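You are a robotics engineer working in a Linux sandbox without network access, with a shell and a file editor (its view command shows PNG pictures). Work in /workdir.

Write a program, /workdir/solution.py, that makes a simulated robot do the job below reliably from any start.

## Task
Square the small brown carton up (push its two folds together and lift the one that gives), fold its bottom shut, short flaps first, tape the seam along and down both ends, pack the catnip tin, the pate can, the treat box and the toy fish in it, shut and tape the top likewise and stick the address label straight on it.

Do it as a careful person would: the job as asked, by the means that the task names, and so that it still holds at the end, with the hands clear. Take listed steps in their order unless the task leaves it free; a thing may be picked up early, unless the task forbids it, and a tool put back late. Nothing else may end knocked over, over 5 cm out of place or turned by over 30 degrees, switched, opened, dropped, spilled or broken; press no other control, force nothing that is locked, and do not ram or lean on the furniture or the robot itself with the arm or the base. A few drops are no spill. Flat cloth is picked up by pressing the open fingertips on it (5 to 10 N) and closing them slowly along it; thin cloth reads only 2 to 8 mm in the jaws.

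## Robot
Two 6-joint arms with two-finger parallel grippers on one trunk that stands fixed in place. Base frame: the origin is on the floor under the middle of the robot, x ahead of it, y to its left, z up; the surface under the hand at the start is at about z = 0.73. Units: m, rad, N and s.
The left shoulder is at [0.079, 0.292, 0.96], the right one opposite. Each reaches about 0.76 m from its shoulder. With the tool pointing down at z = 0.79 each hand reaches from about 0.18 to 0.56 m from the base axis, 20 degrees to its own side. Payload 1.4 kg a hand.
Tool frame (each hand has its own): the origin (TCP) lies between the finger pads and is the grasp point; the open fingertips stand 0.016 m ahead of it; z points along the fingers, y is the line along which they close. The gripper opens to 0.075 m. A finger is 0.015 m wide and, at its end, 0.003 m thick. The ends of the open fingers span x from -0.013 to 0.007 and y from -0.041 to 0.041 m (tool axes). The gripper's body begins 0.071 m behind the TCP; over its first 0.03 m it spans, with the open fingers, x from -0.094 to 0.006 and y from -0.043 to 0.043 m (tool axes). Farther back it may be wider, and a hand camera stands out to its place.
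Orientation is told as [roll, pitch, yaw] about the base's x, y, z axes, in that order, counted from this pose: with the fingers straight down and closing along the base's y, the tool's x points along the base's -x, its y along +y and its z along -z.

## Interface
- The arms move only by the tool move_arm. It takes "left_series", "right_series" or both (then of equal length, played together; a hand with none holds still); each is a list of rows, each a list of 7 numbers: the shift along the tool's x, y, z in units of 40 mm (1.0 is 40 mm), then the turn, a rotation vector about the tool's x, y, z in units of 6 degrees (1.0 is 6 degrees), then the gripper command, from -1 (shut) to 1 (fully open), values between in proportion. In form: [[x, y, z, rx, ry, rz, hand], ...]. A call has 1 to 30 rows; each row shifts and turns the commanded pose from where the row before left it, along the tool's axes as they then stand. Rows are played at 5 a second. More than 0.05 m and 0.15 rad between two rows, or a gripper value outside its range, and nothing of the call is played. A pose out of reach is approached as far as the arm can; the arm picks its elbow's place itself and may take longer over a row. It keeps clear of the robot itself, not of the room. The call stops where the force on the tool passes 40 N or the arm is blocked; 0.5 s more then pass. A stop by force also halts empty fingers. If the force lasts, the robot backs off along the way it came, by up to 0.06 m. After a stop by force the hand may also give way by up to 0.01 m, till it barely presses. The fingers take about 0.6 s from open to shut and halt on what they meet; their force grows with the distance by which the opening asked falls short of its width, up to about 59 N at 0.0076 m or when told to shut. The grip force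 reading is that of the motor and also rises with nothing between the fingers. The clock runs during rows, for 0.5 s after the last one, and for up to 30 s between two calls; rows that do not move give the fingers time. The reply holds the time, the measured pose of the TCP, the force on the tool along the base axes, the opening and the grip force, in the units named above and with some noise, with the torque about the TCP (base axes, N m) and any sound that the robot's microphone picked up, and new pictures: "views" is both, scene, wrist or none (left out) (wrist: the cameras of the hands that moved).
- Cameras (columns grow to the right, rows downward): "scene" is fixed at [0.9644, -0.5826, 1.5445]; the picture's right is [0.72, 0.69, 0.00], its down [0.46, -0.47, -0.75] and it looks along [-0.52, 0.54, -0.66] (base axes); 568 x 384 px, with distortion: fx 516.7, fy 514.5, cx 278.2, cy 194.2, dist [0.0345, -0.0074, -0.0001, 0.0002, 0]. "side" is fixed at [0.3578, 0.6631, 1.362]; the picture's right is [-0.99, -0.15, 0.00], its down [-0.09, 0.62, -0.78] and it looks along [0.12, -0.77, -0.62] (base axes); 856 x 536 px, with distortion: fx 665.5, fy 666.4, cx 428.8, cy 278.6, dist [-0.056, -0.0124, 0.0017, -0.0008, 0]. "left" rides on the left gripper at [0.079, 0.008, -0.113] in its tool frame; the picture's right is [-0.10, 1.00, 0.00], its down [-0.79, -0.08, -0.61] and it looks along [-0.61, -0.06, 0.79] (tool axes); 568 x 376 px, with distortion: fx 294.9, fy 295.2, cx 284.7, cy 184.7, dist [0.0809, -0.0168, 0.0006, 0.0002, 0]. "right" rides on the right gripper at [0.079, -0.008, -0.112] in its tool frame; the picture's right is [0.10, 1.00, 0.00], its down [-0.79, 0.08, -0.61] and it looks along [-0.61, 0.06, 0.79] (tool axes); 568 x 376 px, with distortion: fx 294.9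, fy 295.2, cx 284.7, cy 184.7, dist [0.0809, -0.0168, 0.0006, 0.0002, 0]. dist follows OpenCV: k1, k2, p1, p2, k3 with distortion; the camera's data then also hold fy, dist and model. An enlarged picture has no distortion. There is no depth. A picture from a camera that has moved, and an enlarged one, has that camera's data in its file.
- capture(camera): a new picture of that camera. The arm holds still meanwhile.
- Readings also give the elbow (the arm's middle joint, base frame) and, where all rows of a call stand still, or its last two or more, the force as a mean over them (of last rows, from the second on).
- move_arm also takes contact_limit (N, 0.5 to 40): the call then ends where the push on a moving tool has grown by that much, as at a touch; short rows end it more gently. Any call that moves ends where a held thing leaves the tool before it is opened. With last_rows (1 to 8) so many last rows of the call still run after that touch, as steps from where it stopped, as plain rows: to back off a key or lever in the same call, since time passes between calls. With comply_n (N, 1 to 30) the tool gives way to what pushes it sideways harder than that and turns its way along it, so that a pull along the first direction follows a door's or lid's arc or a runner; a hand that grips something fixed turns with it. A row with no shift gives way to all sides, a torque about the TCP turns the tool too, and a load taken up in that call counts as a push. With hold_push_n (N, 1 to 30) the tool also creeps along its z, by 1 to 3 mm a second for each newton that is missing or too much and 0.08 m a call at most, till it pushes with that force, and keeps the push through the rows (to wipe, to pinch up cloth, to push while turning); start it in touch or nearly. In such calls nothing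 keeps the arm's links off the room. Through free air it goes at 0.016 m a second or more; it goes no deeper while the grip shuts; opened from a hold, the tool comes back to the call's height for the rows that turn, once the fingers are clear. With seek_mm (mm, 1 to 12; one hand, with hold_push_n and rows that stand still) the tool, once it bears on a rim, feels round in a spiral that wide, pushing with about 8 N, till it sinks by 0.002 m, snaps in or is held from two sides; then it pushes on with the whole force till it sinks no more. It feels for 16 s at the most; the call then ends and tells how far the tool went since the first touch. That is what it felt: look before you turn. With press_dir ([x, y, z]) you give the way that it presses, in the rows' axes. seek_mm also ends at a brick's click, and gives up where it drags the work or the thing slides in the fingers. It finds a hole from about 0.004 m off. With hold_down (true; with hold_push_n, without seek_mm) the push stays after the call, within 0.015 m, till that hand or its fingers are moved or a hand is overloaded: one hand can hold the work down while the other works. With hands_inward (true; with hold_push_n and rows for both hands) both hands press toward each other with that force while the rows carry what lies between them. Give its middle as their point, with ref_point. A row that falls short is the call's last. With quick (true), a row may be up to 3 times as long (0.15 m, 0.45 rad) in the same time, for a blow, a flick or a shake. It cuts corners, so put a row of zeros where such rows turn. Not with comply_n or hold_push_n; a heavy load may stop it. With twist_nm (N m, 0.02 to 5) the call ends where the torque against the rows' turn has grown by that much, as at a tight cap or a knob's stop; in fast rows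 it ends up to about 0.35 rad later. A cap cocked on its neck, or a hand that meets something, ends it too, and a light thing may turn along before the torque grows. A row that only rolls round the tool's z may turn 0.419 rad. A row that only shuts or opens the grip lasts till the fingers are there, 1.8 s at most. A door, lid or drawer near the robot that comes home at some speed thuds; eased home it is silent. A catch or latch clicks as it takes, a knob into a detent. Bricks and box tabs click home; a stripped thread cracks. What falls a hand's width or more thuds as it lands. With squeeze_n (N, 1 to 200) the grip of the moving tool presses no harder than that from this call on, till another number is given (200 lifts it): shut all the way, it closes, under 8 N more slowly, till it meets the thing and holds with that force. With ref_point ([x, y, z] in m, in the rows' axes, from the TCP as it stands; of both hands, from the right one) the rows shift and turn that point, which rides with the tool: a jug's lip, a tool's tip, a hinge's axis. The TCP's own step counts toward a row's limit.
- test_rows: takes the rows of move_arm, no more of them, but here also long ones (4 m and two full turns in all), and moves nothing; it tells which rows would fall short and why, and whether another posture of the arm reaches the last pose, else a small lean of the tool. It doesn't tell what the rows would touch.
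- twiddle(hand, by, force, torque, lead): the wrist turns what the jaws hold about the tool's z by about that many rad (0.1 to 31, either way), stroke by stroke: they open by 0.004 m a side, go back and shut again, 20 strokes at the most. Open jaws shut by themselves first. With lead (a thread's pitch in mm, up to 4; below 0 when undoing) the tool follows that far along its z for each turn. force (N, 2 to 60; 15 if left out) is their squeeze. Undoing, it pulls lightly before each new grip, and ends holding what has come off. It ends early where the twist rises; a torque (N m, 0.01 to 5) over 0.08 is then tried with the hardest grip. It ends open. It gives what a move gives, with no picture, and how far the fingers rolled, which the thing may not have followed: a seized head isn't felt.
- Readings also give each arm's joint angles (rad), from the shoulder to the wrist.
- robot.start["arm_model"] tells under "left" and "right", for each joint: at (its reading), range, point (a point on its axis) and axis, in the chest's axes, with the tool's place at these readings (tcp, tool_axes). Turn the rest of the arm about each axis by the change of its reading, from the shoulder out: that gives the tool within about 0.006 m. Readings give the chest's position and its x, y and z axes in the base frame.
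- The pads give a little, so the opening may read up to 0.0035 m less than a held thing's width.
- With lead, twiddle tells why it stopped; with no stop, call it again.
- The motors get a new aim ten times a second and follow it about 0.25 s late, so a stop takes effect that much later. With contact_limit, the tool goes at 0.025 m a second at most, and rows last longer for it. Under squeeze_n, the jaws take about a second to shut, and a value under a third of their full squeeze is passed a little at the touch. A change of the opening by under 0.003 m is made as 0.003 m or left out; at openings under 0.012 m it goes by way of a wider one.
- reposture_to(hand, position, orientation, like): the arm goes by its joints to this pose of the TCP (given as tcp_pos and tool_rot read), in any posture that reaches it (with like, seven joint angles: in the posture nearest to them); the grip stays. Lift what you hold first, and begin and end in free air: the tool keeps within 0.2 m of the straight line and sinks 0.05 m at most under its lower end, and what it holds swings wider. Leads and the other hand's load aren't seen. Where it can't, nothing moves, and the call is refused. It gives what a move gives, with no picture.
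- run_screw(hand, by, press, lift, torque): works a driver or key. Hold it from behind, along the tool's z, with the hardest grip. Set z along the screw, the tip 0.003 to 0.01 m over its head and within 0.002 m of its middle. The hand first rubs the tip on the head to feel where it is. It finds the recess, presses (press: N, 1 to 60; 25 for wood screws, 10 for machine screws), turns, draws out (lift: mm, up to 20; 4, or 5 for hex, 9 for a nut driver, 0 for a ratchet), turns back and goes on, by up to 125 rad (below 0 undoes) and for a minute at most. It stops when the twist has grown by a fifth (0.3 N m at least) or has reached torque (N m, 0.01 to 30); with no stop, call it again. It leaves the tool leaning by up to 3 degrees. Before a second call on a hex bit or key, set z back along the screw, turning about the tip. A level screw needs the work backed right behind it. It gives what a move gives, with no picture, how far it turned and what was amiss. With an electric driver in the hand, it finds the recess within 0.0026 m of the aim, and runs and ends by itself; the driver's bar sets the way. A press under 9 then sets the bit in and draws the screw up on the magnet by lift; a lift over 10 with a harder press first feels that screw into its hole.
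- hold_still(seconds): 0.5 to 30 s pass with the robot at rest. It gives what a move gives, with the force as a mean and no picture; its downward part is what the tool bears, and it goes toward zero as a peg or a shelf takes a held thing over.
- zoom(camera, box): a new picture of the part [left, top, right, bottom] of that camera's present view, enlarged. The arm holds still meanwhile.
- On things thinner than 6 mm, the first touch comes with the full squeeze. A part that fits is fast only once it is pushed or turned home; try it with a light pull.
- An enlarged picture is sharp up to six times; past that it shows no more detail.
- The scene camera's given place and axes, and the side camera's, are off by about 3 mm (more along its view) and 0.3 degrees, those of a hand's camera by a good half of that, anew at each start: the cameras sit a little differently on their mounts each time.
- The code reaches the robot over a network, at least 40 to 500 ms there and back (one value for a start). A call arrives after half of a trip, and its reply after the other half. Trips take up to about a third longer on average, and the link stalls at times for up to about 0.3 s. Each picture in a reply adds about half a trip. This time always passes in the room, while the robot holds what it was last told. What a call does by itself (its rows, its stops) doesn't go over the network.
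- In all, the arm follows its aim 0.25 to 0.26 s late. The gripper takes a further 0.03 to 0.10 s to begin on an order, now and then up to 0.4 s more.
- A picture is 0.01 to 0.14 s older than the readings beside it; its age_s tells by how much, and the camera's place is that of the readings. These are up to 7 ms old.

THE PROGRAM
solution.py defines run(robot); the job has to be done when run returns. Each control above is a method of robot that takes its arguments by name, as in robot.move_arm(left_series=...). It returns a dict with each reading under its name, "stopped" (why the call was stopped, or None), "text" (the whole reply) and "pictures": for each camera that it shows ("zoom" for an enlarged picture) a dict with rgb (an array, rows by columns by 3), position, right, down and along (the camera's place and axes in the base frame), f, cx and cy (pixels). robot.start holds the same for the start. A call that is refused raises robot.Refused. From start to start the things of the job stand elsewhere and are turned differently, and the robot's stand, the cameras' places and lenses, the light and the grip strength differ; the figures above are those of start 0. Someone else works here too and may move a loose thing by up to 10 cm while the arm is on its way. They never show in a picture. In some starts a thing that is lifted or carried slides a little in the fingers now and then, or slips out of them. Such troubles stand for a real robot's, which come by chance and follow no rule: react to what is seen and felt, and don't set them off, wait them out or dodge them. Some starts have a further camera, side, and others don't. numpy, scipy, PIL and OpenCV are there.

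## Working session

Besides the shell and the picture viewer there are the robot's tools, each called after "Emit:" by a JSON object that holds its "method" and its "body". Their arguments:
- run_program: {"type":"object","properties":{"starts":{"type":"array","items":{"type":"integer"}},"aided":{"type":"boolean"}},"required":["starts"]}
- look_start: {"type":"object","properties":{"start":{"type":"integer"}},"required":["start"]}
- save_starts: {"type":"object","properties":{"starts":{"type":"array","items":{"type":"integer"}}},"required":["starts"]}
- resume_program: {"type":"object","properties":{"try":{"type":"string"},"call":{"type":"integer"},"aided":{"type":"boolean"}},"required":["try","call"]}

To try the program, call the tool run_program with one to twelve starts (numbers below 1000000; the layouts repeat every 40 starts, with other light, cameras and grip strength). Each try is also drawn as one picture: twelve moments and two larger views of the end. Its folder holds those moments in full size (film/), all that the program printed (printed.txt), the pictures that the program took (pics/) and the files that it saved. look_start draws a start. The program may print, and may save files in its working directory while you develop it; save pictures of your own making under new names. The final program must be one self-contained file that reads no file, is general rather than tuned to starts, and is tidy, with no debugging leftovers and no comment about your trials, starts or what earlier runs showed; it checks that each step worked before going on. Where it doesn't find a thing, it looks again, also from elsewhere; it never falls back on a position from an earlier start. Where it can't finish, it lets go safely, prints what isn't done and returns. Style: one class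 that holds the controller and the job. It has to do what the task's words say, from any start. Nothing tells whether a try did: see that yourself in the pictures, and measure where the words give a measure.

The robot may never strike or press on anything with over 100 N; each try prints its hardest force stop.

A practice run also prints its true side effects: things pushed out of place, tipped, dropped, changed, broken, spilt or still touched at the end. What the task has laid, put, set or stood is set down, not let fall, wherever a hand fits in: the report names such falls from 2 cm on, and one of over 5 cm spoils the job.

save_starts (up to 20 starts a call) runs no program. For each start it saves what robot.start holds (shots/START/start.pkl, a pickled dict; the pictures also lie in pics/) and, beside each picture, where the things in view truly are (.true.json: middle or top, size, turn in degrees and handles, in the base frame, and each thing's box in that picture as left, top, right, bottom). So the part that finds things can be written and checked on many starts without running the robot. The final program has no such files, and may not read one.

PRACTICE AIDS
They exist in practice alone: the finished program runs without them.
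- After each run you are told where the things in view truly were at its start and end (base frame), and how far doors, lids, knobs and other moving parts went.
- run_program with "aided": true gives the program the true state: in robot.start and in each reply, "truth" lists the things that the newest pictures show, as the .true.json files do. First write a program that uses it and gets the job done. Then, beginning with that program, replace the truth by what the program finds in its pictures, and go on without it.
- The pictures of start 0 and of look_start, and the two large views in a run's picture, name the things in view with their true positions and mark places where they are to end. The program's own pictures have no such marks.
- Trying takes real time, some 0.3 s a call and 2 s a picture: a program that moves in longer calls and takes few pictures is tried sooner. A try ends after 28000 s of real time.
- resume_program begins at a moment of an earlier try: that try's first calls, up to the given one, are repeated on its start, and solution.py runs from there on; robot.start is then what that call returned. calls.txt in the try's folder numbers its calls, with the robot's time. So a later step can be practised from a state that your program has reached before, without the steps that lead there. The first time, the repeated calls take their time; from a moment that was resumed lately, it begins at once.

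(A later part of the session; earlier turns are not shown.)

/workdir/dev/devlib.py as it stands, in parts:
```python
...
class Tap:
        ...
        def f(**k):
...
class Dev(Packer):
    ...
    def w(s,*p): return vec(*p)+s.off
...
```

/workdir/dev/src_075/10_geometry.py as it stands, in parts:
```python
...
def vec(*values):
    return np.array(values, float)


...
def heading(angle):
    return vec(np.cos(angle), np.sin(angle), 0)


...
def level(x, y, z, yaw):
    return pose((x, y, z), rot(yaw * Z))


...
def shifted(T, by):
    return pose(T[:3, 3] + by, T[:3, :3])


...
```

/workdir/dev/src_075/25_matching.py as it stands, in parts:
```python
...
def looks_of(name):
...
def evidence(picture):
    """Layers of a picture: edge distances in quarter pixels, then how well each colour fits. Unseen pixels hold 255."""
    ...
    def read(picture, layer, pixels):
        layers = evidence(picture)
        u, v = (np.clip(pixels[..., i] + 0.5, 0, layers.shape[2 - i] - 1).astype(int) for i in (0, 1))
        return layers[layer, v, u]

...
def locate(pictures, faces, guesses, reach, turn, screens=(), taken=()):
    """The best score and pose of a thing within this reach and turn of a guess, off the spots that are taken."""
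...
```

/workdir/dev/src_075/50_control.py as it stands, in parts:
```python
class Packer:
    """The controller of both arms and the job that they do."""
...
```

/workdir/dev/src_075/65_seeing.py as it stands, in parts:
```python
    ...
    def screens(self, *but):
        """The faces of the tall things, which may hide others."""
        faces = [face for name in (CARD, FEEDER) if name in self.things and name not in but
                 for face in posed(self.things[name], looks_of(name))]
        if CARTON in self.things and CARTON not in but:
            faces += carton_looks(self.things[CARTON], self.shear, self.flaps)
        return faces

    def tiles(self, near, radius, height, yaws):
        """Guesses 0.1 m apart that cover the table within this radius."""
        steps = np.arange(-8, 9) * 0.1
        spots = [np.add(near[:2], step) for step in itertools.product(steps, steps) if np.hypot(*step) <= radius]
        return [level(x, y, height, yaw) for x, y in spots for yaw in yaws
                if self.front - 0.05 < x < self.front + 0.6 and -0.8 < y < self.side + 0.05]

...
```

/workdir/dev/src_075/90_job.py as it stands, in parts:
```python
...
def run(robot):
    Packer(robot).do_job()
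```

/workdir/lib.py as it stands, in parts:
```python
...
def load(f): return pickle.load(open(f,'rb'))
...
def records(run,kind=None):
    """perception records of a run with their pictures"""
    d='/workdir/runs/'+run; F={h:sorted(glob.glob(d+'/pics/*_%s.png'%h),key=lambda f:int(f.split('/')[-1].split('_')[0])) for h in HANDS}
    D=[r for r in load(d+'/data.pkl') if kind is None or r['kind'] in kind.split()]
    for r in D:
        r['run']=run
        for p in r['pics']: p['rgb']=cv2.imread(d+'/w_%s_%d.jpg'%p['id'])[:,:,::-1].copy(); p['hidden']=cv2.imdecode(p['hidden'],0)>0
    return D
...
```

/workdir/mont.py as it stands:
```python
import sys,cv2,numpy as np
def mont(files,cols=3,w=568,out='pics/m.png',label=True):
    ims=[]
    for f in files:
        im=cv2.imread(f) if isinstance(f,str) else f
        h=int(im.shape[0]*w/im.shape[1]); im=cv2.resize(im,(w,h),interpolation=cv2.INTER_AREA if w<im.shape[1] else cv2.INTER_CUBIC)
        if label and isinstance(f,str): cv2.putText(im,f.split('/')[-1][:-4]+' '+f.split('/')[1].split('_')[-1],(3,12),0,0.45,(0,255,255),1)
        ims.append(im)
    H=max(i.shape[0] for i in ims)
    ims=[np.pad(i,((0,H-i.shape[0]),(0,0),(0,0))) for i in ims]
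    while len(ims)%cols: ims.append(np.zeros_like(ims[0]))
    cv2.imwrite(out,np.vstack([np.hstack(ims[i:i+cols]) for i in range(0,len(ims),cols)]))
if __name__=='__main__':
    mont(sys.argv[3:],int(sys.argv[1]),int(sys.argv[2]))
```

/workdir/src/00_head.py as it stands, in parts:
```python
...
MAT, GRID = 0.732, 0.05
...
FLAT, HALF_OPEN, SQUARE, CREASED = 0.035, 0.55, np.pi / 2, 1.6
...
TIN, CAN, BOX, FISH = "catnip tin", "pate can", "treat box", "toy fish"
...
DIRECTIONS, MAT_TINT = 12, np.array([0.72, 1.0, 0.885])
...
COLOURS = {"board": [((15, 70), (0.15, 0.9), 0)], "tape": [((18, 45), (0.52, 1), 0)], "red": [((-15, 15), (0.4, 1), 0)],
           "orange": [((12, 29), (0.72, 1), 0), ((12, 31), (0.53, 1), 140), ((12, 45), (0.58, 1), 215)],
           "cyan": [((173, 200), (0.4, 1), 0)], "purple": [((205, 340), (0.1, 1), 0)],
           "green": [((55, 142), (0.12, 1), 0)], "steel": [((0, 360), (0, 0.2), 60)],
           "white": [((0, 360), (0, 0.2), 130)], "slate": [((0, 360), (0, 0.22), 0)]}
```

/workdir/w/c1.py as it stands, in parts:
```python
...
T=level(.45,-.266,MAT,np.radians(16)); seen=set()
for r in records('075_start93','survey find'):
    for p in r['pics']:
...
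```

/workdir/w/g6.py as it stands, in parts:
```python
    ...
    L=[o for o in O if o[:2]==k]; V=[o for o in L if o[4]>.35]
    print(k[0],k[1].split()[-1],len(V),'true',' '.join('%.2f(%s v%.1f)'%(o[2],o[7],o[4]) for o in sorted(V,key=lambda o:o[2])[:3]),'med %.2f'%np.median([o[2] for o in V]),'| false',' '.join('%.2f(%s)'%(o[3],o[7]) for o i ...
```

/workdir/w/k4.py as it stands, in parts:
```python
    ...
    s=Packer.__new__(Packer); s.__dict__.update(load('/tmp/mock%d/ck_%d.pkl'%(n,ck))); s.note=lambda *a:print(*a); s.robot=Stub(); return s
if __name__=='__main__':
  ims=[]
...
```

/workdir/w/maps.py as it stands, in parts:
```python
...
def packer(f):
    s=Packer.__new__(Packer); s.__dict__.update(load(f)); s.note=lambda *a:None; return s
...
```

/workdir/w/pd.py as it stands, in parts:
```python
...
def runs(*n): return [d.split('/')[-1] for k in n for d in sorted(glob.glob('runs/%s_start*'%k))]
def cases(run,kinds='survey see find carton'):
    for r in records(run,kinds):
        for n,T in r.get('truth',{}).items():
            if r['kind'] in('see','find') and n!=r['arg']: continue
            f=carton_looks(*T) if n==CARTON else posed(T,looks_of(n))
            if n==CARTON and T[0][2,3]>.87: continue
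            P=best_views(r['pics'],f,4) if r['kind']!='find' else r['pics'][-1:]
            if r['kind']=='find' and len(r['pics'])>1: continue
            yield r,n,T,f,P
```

```bash
cd /workdir && cat src/90_job.py src/70_goods.py
```

```text
    # ------------------------------------------------------------ the job

    def back_off(self, park=True):
        """Take the hands off what they press or pinch, set down what they carry and park them."""
        def retreat(hand):
            here, boxes = self.here(hand), self.boxes(*self.things)
            ends = [shifted(here @ pose(-back * Z), 0.02 * Z) for back in (0.045, 0.02, 0)]
            if hand in pushes and pushes[hand][0][2] < -0.99 * norm(pushes[hand][0]):
                ends.insert(0, shifted(here, 0.065 * Z))
            return [here] * 3 + [*self.best(lambda least, T: self.ease(hand, [T], boxes), ends, enough=0)[1]]

        working = [h for h in HANDS if h in self.push or CARTON in self.solids
                   and ball_gaps(self.balls(h), stacked(self.solids[CARTON])).min() < 0.004]
        pushes, self.push = self.push, {}
        if working:
            self.opening.update({h: max(self.opening[h], 0.03) for h in working})
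            self.move(0.08, **{h: retreat(h) for h in working})
        self.park(*(h for h in HANDS if park and h not in self.carried))
        for hand, (name, _) in list(self.carried.items()):
            if name != LABEL:
                self.put_down(hand, self.things[name])
        self.park(*HANDS * park)
        while self.mislaid:
            self.find(*self.mislaid.pop())

    def achieve(self, done, act, tries=6, park=True):
        """Act until a check shows that a step is done."""
        complaint = "repeated tries had no effect"
        for _ in range(tries):
            if done():
                return
            for action in [act] + [lambda: self.back_off(park)] * 2:
                try:
                    action()
                except (RuntimeError, self.robot.Refused) as trouble:
                    complaint = str(trouble)
                    self.troubled(complaint)  #dev
        require(done(), complaint)

    def put_gun_back(self):
        self.lay_gun(self.gun_home)
        self.park(LEFT)

    def steps(self):
        return (("finding the things", self.survey),
                ("clearing the mat", self.clear_mat),
                ("squaring the carton up", self.square_up),
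                ("standing it on end", self.stand_up),
                ("folding the bottom's short flaps", self.fold_short_flaps),
                ("laying the tape gun ready", self.turn_gun),
                ("folding the bottom's long flaps", self.fold_long_flaps),
                ("taping the bottom", self.tape_end),
                ("turning the carton over", self.turn_over),
                ("packing the goods", self.pack),
                ("folding the top's short flaps", self.fold_short_flaps),
                ("folding the top's long flaps", self.fold_long_flaps),
                ("taping the top", self.tape_end),
                ("putting the tape gun back", self.put_gun_back),
                ("sticking the label on", self.stick_label))

    def do_job(self):
        """Take the steps in their order. If one cannot be done, let go, tidy up and say what is left."""
        for index, (_, step) in enumerate(self.steps()):
            try:
                step()
            except (RuntimeError, self.robot.Refused) as trouble:
                for tidy in [self.back_off] + [self.put_gun_back] * (self.gun_rest is not None):
                    with contextlib.suppress(RuntimeError, self.robot.Refused):
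                        tidy()
                print(f"Stopped: {trouble}. Not done: {', '.join(name for name, _ in self.steps()[index:])}.")
                return
        print("The carton is packed, taped and labelled.")


def run(robot):
    Packer(robot).do_job()

    # ------------------------------------------------------------ carrying things

    def remember(self, name, T):
        """Note where a thing is. What lies in the carton goes with it."""
        if name == CARTON and CARTON in self.things:
            for good in filter(self.is_packed, SIZE):
                self.remember(good, T @ inverse(self.things[CARTON]) @ self.things[good])
        self.things[name] = T
        self.solids[name] = (carton_panels(T, self.shear, self.flaps) if name == CARTON
                             else [(T @ pose(middle), vec(*half)) for middle, half in PARTS[name]])

    @contextlib.contextmanager
    def as_if_holding(self, hand, name, grasp):
        real, self.carried = self.carried, {**self.carried, hand: (name, grasp)}
        try:
            yield
        finally:
            self.carried = real

    def check_hold(self, hand):
        name, grasp = self.carried[hand]
        if self.jaws(hand) < GRIPPED[name] / 2:
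            T = self.here(hand) @ inverse(grasp)
            del self.carried[hand]
            self.remember(name, level(*T[:2, 3], self.things[name][2, 3], yaw_of(T)))
            self.mislaid.append((name, T[:3, 3]))
            raise RuntimeError(f"the {name} is not in the hand")

    def pick_up(self, hand, name, grasp):
        """Take a thing, after a last look at it from close by."""
        expected = self.things[name]
        self.park(OTHER[hand])
        self.reach(hand, shifted(expected @ grasp, HOVER * Z))
        self.see(name, hand)
        distance, angle = apart(expected, self.things[name])
        require(distance < 0.015 and angle < 0.25, f"the {name} is not where it was")
        target = self.things[name] @ grasp
        self.reach(hand, shifted(target, 0.035 * Z), 0.003)
        self.move(0.03, **{hand: target})
        self.settle(hand, tries=2)
        self.grip(SOFT_SQUEEZE, **{hand: 0.0})
        if name == GUN:
            self.grip(**{hand: 0.0})
        self.carried[hand] = name, grasp
        del self.solids[name]
        jolt = self.move(0.06, **{hand: shifted(target, 0.03 * Z)})
        self.check_hold(hand)
        require(not jolt, f"the {name} has shifted in the hand")

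    def put_down(self, hand, T):
        name, grasp = self.carried[hand]
        self.reach(hand, shifted(T @ grasp, 0.03 * Z))
        self.check_hold(hand)
        self.move(0.04, **{hand: shifted(T @ grasp, -0.002 * Z)})
        self.release(hand, T, 0.02)
        self.move(**{hand: shifted(T @ grasp, HOVER * Z)})

    def release(self, hand, T, play):
        name, _ = self.carried.pop(hand)
        self.remember(name, T)
        self.stay(hand)
        self.grip(**{hand: GRIPPED[name] + play})

    # ------------------------------------------------------------ the goods

    def packing_grasp(self, name, T):
        """How easily the right hand takes a thing at T in the way that packing needs, and that grasp."""
        self.opening[RIGHT] = GRIPPED[name] + 0.022
        boxes = self.boxes(name)
        grasps = [grasp_on(name, yaw, STOWAGE[name][3]) for yaw in grasp_yaws(name)]
        ease, (grasp,) = self.best(lambda least, grasp: self.ease(RIGHT, hovering(T @ grasp), boxes, least=least),
                                   grasps, enough=0.7)
        return -1 if is_on_edge(T) else ease, grasp

    def is_aside(self, name):
        T = self.things[name]
        return T[1, 3] < min(-0.29, self.side - 0.73) and self.packing_grasp(name, T)[0] > 0.35

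    def set_aside(self, name):
        """Take one of the goods to a free place on the right, or else nearer to the right arm."""
        T, boxes = self.things[name], self.boxes(name)
        if is_on_edge(T):
            return self.lay_flat(name)
        self.opening, around = dict.fromkeys(HANDS, GRIPPED[name] + 0.022), boxes
        if T[2, 3] > MAT + FEEDER_HEIGHT / 2:
            sunk = [(shifted(part, -0.025 * Z), half) for part, half in self.solids[FEEDER] + self.solids[LABEL]]
            around = self.boxes(name, FEEDER, LABEL, also=sunk)

        def rate(least, hand, askew, lean, tilt, yaw):
            quality = 1 - 0.4 * (hand == LEFT) - 0.4 * abs(askew) - 0.8 * abs(lean) - 0.15 * abs(tilt)
            poses = hovering(T @ grasp_on(name, yaw + askew, tilt, lean))
            return quality * min(1, self.ease(hand, poses, around, least=0.45 * max(least, 0)) / 0.45)

        askews = (0,) if name in ROUND else (0, 0.35, -0.35)
        leans = (0, 0.2, -0.2) + (0.35, -0.35) * (name == FISH)
        tilts = 0, -0.2, 0.2, -0.4, -0.55, -0.7, -0.8, -0.88
        ease, (hand, askew, lean, tilt, yaw) = self.best(rate, (RIGHT, LEFT), askews, leans, tilts, grasp_yaws(name),
                                                         enough=0.88)
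        self.note("pick", name, hand, round(ease, 2), [askew, lean, tilt, yaw])  #dev
        if ease < 0.1:
            return self.rake(name)
        grasp, aligned = grasp_on(name, yaw + askew, tilt, lean), grasp_on(name, yaw, tilt)
        edge = min(-0.31, self.side - 0.75)
        spots = sorted(itertools.product(np.arange(self.front + 0.05, 0.65, 0.03), np.arange(-0.7, 0.3, 0.03)),
                       key=lambda spot: np.hypot(spot[0] - 0.34, spot[1] + 0.45) + 2 * max(0, spot[1] - edge))
        others = self.boxes("table", name)

        def rate_place(least, spot, turn):
            place = level(*spot, MAT, yaw_of(T) + turn)
            room = min(ball_gaps(placed(place, outline(*SIZE[name][:2], 0.005)), others).min() / 0.04 - 0.4,
                       1 if spot[1] < edge else 0.2)
            room = room if room <= least else min(room, self.ease(hand, hovering(place @ aligned), boxes, least=least))
            return room if room <= max(least, 0.3) else min(room, max(self.packing_grasp(name, place)[0], 0.3))

        room, (spot, turn) = self.best(rate_place, spots, (0, -0.5, 0.5, -1, 1, -1.5, 1.5), enough=0.55)
        self.note("pick", "spot", round(room, 2), vec(*spot), turn)  #dev
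        require(room > 0, f"there is no free place for the {name}")
        self.pick_up(hand, name, grasp)
        self.carried[hand] = name, aligned
        self.put_down(hand, level(*spot, MAT, yaw_of(T) + turn))

    def lay_flat(self, name):
        """Grip one of the goods that has come to stand on edge, and lean it over till it sinks onto its face."""
        ((T, half),), boxes = self.solids[name], self.boxes(name)
        foot, thickness = np.r_[T[:2, 3], MAT], 2 * half[2]
        self.opening = dict.fromkeys(HANDS, thickness + 0.028)

        def plan(first, skew, side, flip):
            over = side * T[:3, 2]
            axis, edge = np.cross(Z, over), foot + half[2] * over
            grasp = tool(2 * T[:3, 3] - foot - 0.026 * Z, skew * axis - Z, flip * over)
            way = [pose(edge, rot(angle * axis)) @ pose(-edge) @ grasp for angle in np.linspace(first, 0.9, 4)]
            return [way[0] @ pose(-0.055 * Z), *way, way[-1] @ pose(-0.045 * Z)]

        ease, (*picks, hand) = self.best(
            lambda least, *p: self.ease(p[-1], plan(*p[:-1]), boxes, least=least),
            (0, 0.25), (0, 0.4, -0.4, 0.9, -0.9), (1, -1), (1, -1), (RIGHT, LEFT), enough=0.5)
        self.note("pick", "lay flat", round(ease, 2), picks, hand)  #dev
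        if ease <= 0:
            return self.rake(name)
        above, *way, clear = plan(*picks)
        self.park(OTHER[hand])
        self.reach(hand, above)
        self.move(0.04, **{hand: way[0]})
        self.grip(SOFT_SQUEEZE, **{hand: 0.0})
        self.snap("edge", foot, .3, ("scene",))  #dev
        self.move(0.05, **{hand: way})
        self.grip(**{hand: thickness + 0.015})
        self.snap("leant", foot, .3, ("scene",))  #dev
        self.move(0.03, **{hand: [clear, shifted(clear, 0.02 * Z)]})
        self.find(name, foot)

    def rake(self, name):
        """Draw a thing that cannot be gripped nearer, with the fingertips over its far edge."""
        T = self.solids[name][0][0]
        hand = LEFT if T[1, 3] > 0 else RIGHT
        self.opening[hand] = 0.0
        outward = np.arctan2(T[1, 3] - 0.3 * SIGN[hand], T[0, 3] - 0.06)
        top = apply(T, -0.018 * (name == BOX) * np.sign(T[:3, 0] @ heading(outward)) * X) + (T[2, 3] - MAT - 0.008) * Z

        def plan(beyond, tilt, roll):
            on = level(*top, outward) @ tool(beyond * X, X * np.sin(tilt) - Z * np.cos(tilt), Y) @ level(0, 0, 0, roll)
            return [shifted(on, 0.03 * Z), on, shifted(on, -0.1 * heading(outward))]

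        above, on, drawn = plan(*self.pick(hand, plan, (0.045, 0.035, 0.028, 0.02, 0.01, 0), (0.6, 0.8, 0.9, 1.0, 1.1),
                                           (0, 0.75, -0.75), but=(name,), enough=0.15))
        self.park(OTHER[hand])
        self.reach(hand, above)
        self.push[hand] = -3 * Z, TIP * Z
        self.move(0.04, **{hand: on})
        self.move(0.04, **{hand: drawn})
        self.push.clear()
        self.move(**{hand: shifted(drawn, HOVER * Z)})
        self.remember(name, shifted(self.things[name], -0.08 * heading(outward)))
        self.find(name, self.things[name][:3, 3])

    def clear_mat(self):
        for name in sorted(SIZE, key=lambda name: norm(self.things[name][:2, 3] - (0.06, -0.3))):
            self.achieve(lambda: self.is_aside(name), lambda: self.set_aside(name), park=False)

    def way_out(self, T, slide):
        """Poses of the right hand that lead up out of the carton from T, each nudged to where it has most room."""
        boxes, scale = self.boxes("table"), vec(1, 1, 0, 8, 8, 8)

        def nudged(T, x):
            return pose(T[:3, 3] + (x * scale)[:3], rot((x * scale)[3:]) @ T[:3, :3])

        def misfit(x, T):
            q = self.posture(RIGHT, nudged(T, x))
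            room = np.r_[ball_gaps(self.balls(RIGHT, q), boxes).min(0), joint_margins(q) / 8]
            return np.r_[np.maximum(1 - room / EASY_GAP, 0) ** 2, 20 * x]

        way = [T, shifted(T, 0.003 * Z - slide), shifted(T, 0.02 * Z - slide)]
        while way[-1][2, 3] < MAT + 0.235:
            T = shifted(way[-1], 0.02 * Z)
            way.append(nudged(T, least_squares(misfit, np.zeros(6), args=(T,), x_scale=0.005, max_nfev=12).x))
        self.note("pick", "way", [round(self.ease(RIGHT, [T], self.boxes(*SIZE)), 2) for T in way])  #dev
        return way

    def packing_ease(self, K, least):
        poses = [T for name in STOWAGE for T in hovering(K @ stowed(name)[1])]
        return self.ease(RIGHT, poses, self.boxes(CARTON, *SIZE), least=least)

    def heap_at(self, name, place):
        """The height of whatever has fallen onto a thing's place in the carton."""
        footprint = placed(place, outline(*np.multiply(SIZE[name][:2], 0.65), 0.008))
        tops = [box_corners(self.solids[other])[..., 2].max() for other in SIZE
                if other != name and ball_gaps(footprint, stacked(self.solids[other])).min() < 0]
        return max(tops, default=place[2, 3]) - place[2, 3]

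    def stow(self, name):
        """Set one of the goods down on its place in the carton."""
        self.bring_carton(self.packing_ease, *PACKING_PLACE)
        ease, grasp = self.packing_grasp(name, self.things[name])
        if ease < 0.1:
            return self.set_aside(name)
        self.pick_up(RIGHT, name, grasp)
        K = self.things[CARTON]
        self.see_carton()
        require(apart(K, self.things[CARTON])[0] < 0.02, "the carton is not where it was")
        place, target = (self.things[CARTON] @ T for T in stowed(name))
        place, target = (shifted(T, self.heap_at(name, place) * Z) for T in (place, target))
        way = self.way_out(target, STOWAGE[name][2] * K[:3, 0])
        self.reach(RIGHT, way[-1])
        self.check_hold(RIGHT)
        for stretch in (way[:7:-1], way[7:3:-1], way[3::-1]):
            self.settle(RIGHT, within=0.0025, tries=2)
            self.move(0.06, right=stretch)
            self.err("stow", RIGHT)  #dev
            require(norm(self.lag(RIGHT)) < 0.014, "the hand does not get into the carton")
        self.snap("in", K[:3, 3] + .1 * Z, .45, ("scene",))  #dev
        self.release(RIGHT, place, 0.01)
        self.move(0.08, right=way[1:])

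    def is_packed(self, name):
        return all(abs(apply(inverse(self.things[CARTON]), self.things[name][:3, 3])) < (LENGTH / 2, WIDTH / 2, 0.06))

    def spread_flaps(self):
        def spreading_ease(K, least):
            return 1.3 * min(self.straddling_plan(K, hand, pair, SPREADING, least / 1.3)[0] for hand in HANDS)

        pair = SHORT if self.flaps[0, SHORT::2].max() > -0.3 else LONG
        self.bring_carton(spreading_ease, *PACKING_PLACE)
        self.spread_pair(pair)

    def pack(self):
        """Bend the flaps outward, so that the hand fits in, and set the goods down inside."""
        self.achieve(lambda: self.see_carton() and self.flaps[0].max() < -0.3, self.spread_flaps)
        for name in STOWAGE:
            self.achieve(lambda: self.see_packed(name), lambda: self.stow(name))
```

```bash
cd /workdir && cat > w/g9.py <<'EOF'
"""true and false scores of the box with a sheen floor; found poses stand in for the truth"""
from w.pd import *
import lib,sys,multiprocessing as mp
LAYER=DIRECTIONS+list(COLOURS).index('orange')
def variant(P,floor,least):
    for p in P:
        L=evidence(p)
        if 'o' not in p:
            p['o']=L[LAYER].copy(); p['hsv']=cv2.cvtColor(cv2.GaussianBlur(p['rgb']*p['tint'],(0,0),.8),cv2.COLOR_RGB2HSV)
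        h,s,v=cv2.split(p['hsv']); m=((h>12)&(h<55)|(s<.15))&(v>least)
        L[LAYER]=np.maximum(p['o'],np.uint8(cv2.GaussianBlur(np.float32(m)*floor,(0,0),1)))
V=[(0,0),(60,210),(110,210)]
def one(run):
    out=[]
    try: R=records(run,'survey see find')
    except Exception as e: return out
    n=BOX; f=looks_of(n)
    for r in R:
        if r['kind']!='survey' and r['arg']!=n: continue
        if r['kind']=='find' and len(r['pics'])>2: continue
        if run.endswith('075_start93'):
            s=Packer.__new__(Packer); s.__dict__.update(pickle.loads(pickle.dumps(R[-1]['state']))); s.solids={}; T=level(.45,-.266,MAT,np.radians(16))
        else:
            try: s=packer(r)
            except Exception: continue
            T=s.things[n]
        P=r['pics']; sc=s.screens(n); yaws=SQUARE*np.arange(2); row=[]
        if r['kind']=='find':
            a,T=locate(P,f,s.tiles(T[:3,3],.15,MAT,yaws),.05,SQUARE/2,sc)
        for floor,least in V:
            variant(P,floor,least)
            a,A=locate(P,f,[T],.012,.25,sc); taken=[A[:3,3]]
            if r['kind']=='see': b,B=locate(P,f,[shifted(T,.05*heading(k)) for k in range(6)],.012,.25,sc,taken)
            else: b,B=locate(P,f,s.tiles(*((vec(s.front+.25,s.side-.35),.55) if r['kind']=='survey' else (T[:3,3],.3)),MAT,yaws),.05,SQUARE/2,sc,taken)
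            row+=[a,b]
        out.append((r['kind'],run+'@%d'%r['n'],row))
        for p in P: p.pop('layers',0); p.pop('hsv',0); p.pop('o',0)
    return out
if __name__=='__main__':
    with mp.Pool(2) as P: O=sum(P.map(one,runs(*sys.argv[1].split()),1),[])
    pickle.dump(O,open('w/g9.pkl','wb'))
    for k in ('survey','see','find'):
        L=[o for o in O if o[0]==k]
        for i,v in enumerate(V):
            if L: print(k,len(L),v,'true',' '.join('%.2f(%s)'%(o[2][2*i],o[1].replace('_start',':')) for o in sorted(L,key=lambda o:o[2][2*i])[:5]),'| false',' '.join('%.2f(%s)'%(o[2][2*i+1],o[1].replace('_start',':')) for o in sorted(L,key=lambda o:-o[2][2*i+1])[:4]))
EOF
time ./r w/g9.py "070 071 073 075"
```

```text
multiprocessing.pool.RemoteTraceback: 
"""
Traceback (most recent call last):
  File "/workdir/w/g9.py", line 26, in one
    T=s.things[n]
      ~~~~~~~~^^^
KeyError: 'treat box'
"""

The above exception was the direct cause of the following exception:

Traceback (most recent call last):
  File "/workdir/w/g9.py", line 40, in <module>
    with mp.Pool(2) as P: O=sum(P.map(one,runs(*sys.argv[1].split()),1),[])
                                ~~~~~^^^^^^^^^^^^^^^^^^^^^^^^^^^^^^^^^^
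KeyError: 'treat box'

real	6m36.256s
user	9m38.388s
sys	0m3.233s
```

```bash
cd /workdir && python3 - <<'EOF'
t=open('w/g9.py').read()
t=t.replace("            T=s.things[n]\n","            if n not in s.things: print('find in survey',run,r['n'],flush=True)\n            T=s.things.get(n,load('runs/%s/ck_1.pkl'%run)['things'][n])\n")
open('w/g9.py','w').write(t)
EOF
(./r w/g9.py "070 071 073 075" > w/g9.txt 2>&1 &) ; cat src/80_tape.py; sh sm.sh 075 'Stop|TROUBLE|trouble' 170 2>/dev/null | head -5
```

```text
    # ------------------------------------------------------------ taping

    def take_gun(self, grasp):
        self.opening[LEFT] = 0.05
        self.pick_up(LEFT, GUN, grasp)

    def lay_gun(self, T):
        """See to it that the gun lies at T. If no one grip takes it there, it is gripped anew at its resting place."""
        def is_there():
            distance, angle = apart(self.things[GUN] @ pose(ROLL), T @ pose(ROLL))
            return distance < 0.015 and angle < 0.12

        def rate(least, place, grip):
            poses = [*hovering(self.things[GUN] @ gun_grasp(*grip)), *hovering(place @ gun_grasp(*grip))]
            return self.ease(LEFT, poses, self.boxes(GUN), least=least)

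        def carry():
            self.opening[LEFT] = 0.05
            for place in (T, self.gun_rest):
                ease, (grip,) = self.best(lambda least, grip: rate(least, place, grip), GUN_GRIPS, enough=0.4)
                self.note("pick", "gun", round(ease, 2), grip)  #dev
                if ease >= 0:
                    self.take_gun(gun_grasp(*grip))
                    self.put_down(LEFT, place)
                    return self.see(GUN, LEFT)
            raise RuntimeError("the tape gun is out of reach")

        self.achieve(is_there, carry, park=False)

    def turn_gun(self):
        """Lay the gun across the mat's left edge, where the hand can grip it either way round."""
        self.opening[LEFT] = 0.05

        def rest(ahead, yaw):
            return level(self.front + ahead, self.side - 0.065, MAT + GUN_HEIGHT, yaw) @ pose(-ROLL)

        def plan(*place):
            return [T for flipped in (False, True) for T in hovering(rest(*place) @ gun_grasp(flipped))]

        places = (0.08, 0.11, 0.14, 0.17), np.arange(-1.9, -0.6, 0.1)
        self.gun_rest = rest(*self.pick(LEFT, plan, *places, but=(GUN,), enough=0.7))
        self.lay_gun(self.gun_rest)

    def taping_plan(self, K, least=-np.inf):
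        """How easily the carton at K is taped, and where the right hand holds it: first on the seam, then beside it."""
        seam, grasp, boxes = K @ SEAM, gun_grasp(True), self.boxes(CARTON, GUN, *SIZE)
        poses = [seam @ gun_at(run)[0] @ grasp for run in (-TAPE_RUN, -CORNER, HANDOVER, 0.03, CORNER, TAPE_RUN)]
        with self.as_if_holding(LEFT, GUN, grasp):
            ease = self.ease(LEFT, poses, boxes, least=least)
            if ease <= least:
                return ease, []
            arms = [self.balls(LEFT, self.posture(LEFT, T)) for T in poses]
        on_seam = FULL_OPENING, arms[:3], ((0.055, 0.04), (0,), (0.8, 0.96, 1.1, 1.22), (0.8, 0.95))
        beside_it = 0.04, arms[2:], ((0, 0.03, -0.03), (-0.06,), (1.3, 1.57, 1.05), (0.8, 0.95, 0.6))
        holds = []
        for opening, passing, choices in (on_seam, beside_it):
            self.opening[RIGHT] = opening
            rating, picks = self.best(
                lambda floor, *p: self.ease(RIGHT, hovering(seam @ press_pose(*p), 0.02), boxes, passing, floor),
                *choices, enough=0.8)
            ease, holds = min(ease, rating), holds + [picks]
        return ease, holds

    def taping_ease(self, K, least):
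        return self.taping_plan(K, least)[0]

    def shut_long_flaps(self, seam, hold):
        """Press one long flap down with one fingertip, and roll the hand about that till the other is shut too."""
        pivot, (*_, bearing, tilt) = vec(0, -FULL_OPENING / 2, 0), hold
        x, y, _ = apply(level(*hold[:2], 0, bearing), pivot)
        radius, ajar = WIDTH / 2 + y + 0.004, min(1.0, *self.flaps[0, LONG::2])

        def at(angle, roll, up, swivel):
            on_flap = press_pose(x, radius * np.sin(angle) - WIDTH / 2, bearing - swivel * roll, tilt)
            return seam @ shifted(on_flap, (radius * np.cos(angle) + up) * Z) @ level(0, 0, 0, roll) @ pose(-pivot)

        def plan(swivel):
            stages = (ajar, 1.05), ((ajar + SQUARE) / 2, 1.05), *((SQUARE, roll) for roll in (1.05, 0.6, 0.25, 0))
            return [at(ajar, 1.05, 0.04, swivel), *(at(*stage, 0.004, swivel) for stage in stages)]

        def press(force, share, *poses):
            self.push[RIGHT] = -force * Z, share * pivot + TIP * Z
            self.move(0.06, right=list(poses))
            self.err("shut", RIGHT); self.snap("shut", seam[:3, 3], .35, ("scene",)) if force in (5, 14) else 0  #dev

        self.opening[RIGHT] = FULL_OPENING
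        above, *way = plan(*self.pick(RIGHT, plan, (0.4, 0.6, 0.8), but=(CARTON, *SIZE), enough=0.3))
        self.reach(RIGHT, above, 0.003)
        self.move(0.08, right=way[0])
        press(2, 1, way[1])
        press(5, 1, *way[2:4])
        press(8, 0.4, way[4])
        press(11, 0.1, way[5])
        press(14, 0, shifted(way[5], -0.004 * Z))
        for _ in range(3):
            if abs(self.here(RIGHT)[2, 1]) > 0.015:
                press(14, 0, self.aim(RIGHT) @ level(0, 0, 0, -1.5 * self.here(RIGHT)[2, 1]))
        require(norm(self.lag(RIGHT)) < 0.018 and abs(self.here(RIGHT)[2, 1]) < 0.04, "the long flaps do not close")

    def raise_gun(self, T):
        """Bring the gun to T in the grip for taping. If it slides in the jaws on the way, it is gripped anew."""
        grasp = gun_grasp(True)
        for allowed in (0.0045, 0.0045, 0.007):
            if apart(self.things[GUN], self.gun_rest)[0] > 0.03:
                self.lay_gun(self.gun_rest)
            self.take_gun(grasp)
            self.reach(LEFT, T @ grasp)
            if self.gun_slide() < allowed:
                return grasp
            self.put_down(LEFT, self.gun_rest)
            self.see(GUN, LEFT)
        raise RuntimeError("the tape gun keeps sliding in the hand")

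    def roller_place(self, seam):
        return apply(inverse(seam) @ self.here(LEFT) @ inverse(self.carried[LEFT][1]), ROLLER)

    def roll(self, seam, *runs):
        """Roll the gun over these stations, lightly round a corner. Tape that unwinds is heard to rip."""
        grasp, sounds = self.carried[LEFT][1], ""
        roller = apply(inverse(grasp), ROLLER)
        for run in runs:
            (T, normal), place = gun_at(run), self.roller_place(seam)
            past = vec(min(run, run_at(place) + 0.02), run) - np.sign(run) * CORNER
            press = np.interp(past, ROUND_CORNER, ROLLER_PRESS).min()
            drive = np.interp(past[0], ROUND_CORNER, ROLLER_DRIVE)
            self.push[LEFT] = seam[:3, :3] @ (drive * np.cross(Y, normal) - press * normal), roller
            aside = apply(inverse(seam) @ self.aim(LEFT), roller)[1] - place[1] / 2
            proud = (place - apply(T, ROLLER)) @ normal * (press > 5)
            self.move(0.04, left=seam @ shifted(T, np.clip(aside * Y + proud * normal, -0.02, 0.02)) @ grasp)
            sounds += str(self.reply.get("heard"))
            self.note("roll", round(run * 1000), (1000 * self.roller_place(seam)).round(), self.reply.get("heard")); sounds += "rip" * MOCK  #dev
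            require(abs(run) > 0.163 or "snap" not in str(self.reply.get("heard")), "the tape has torn")
            require(-0.045 < run_at(self.roller_place(seam)) - run < 0.09, "the roller has left its way")
        self.check_hold(LEFT)
        require("rip" in sounds, "the tape does not stick")
        require(run_at(self.roller_place(seam)) > runs[-1] - 0.018, "the roller is stuck")

    def tape_seam(self):
        """Hold the long flaps down and run the gun up the near end, along the seam and down the far end."""
        self.taped = False
        self.see_carton()
        if self.flaps[0, LONG::2].min() > 1.2:
            self.flaps[0, LONG::2], self.carton_seen = 1.3, False
            self.see_carton()
        if self.flaps[0, LONG::2].max() < 1.2:
            self.fold_long_flaps()
            self.bring_carton(self.taping_ease, *TAPING_PLACE)
        seam = self.carton_frame(X) @ SEAM
        grasp = self.raise_gun(seam @ shifted(gun_at(-CORNER)[0], vec(-0.035, 0.09, 0.07)))
        self.see_carton()
        require(apart(seam, self.things[CARTON] @ SEAM)[0] < 0.02, "the carton is not where it was")
        seam = self.things[CARTON] @ SEAM
        ease, (first, second) = self.taping_plan(self.things[CARTON])
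        self.note("pick", "tape", round(ease, 2), first, second)  #dev

        def hold(picks, up=0.0):
            return shifted(seam @ press_pose(*picks), up * Z)

        def gun(run, off, up=0.0, tilt=None):
            T, normal = gun_at(run, tilt)
            return seam @ shifted(T, off * normal + up * Z) @ grasp

        self.shut_long_flaps(seam, first)
        self.move(left=[gun(-TAPE_RUN, 0.02, 0.09), gun(-TAPE_RUN, 0.012)])
        self.settle(LEFT, point=apply(inverse(grasp), ROLLER), within=0.003, tries=3)
        self.push[LEFT] = 2.5 * seam[:3, 0], apply(inverse(grasp), ROLLER)
        self.move(0.02, left=gun(-TAPE_RUN, 0))
        near, far = ROUND_CORNER - CORNER, ROUND_CORNER + CORNER
        self.roll(seam, -TAPE_RUN, -0.168, -0.158, *near[:2])
        shoved = max(0, self.roller_place(seam)[0] + CORNER - 0.001)
        seam = seam @ pose(shoved * X)
        self.roll(seam, *near[2:], -0.064, HANDOVER)

        del self.push[RIGHT]
        self.opening[RIGHT] = 0.04
        self.move(0.08, right=[hold(first, 0.03), hold(second, 0.03)])
        self.push[RIGHT] = -13 * Z, TIP * Z
        self.move(0.04, right=hold(second))
        self.flaps[0, LONG::2], self.flaps[0, SHORT::2] = SQUARE, CREASED
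        self.remember(CARTON, self.things[CARTON])
        self.roll(seam, -0.03, -0.005, 0.02, 0.04, 0.06, 0.075, far[0])
        self.roll(seam, *far[1:], 0.168, TAPE_RUN)

        self.push[LEFT] = -2 * seam[:3, 0], apply(inverse(grasp), ROLLER)
        for tilt in (0.67, 0.59, 0.51, 0.43, 0.35):
            self.move(0.04, left=gun(TAPE_RUN, 0, tilt=tilt))
            if "snap" in str(self.reply.get("heard")):
                break
        self.note("cut", tilt, self.reply.get("heard"))  #dev
        del self.push[LEFT]
        self.move(0.06, left=[gun(TAPE_RUN, 0.02, 0, tilt), gun(TAPE_RUN, 0.02, 0.09, tilt)])
        self.push.clear()
        self.move(right=hold(second, 0.03))
        self.taped = True

    def tape_end(self):
        self.taped = False
        self.achieve(lambda: self.taped and self.see_tape(), self.tape_seam, tries=8)
== runs/075_start76: [774 1778s] DONE stick_label real 3002 cpu 185
71 the treat box is not where it was pick_up < set_aside
73 SNAP trouble 
== runs/075_start77: [760 1838s] DONE stick_label real 3150 cpu 185
== runs/075_start78: [771 1774s] DONE stick_label real 3008 cpu 204
```

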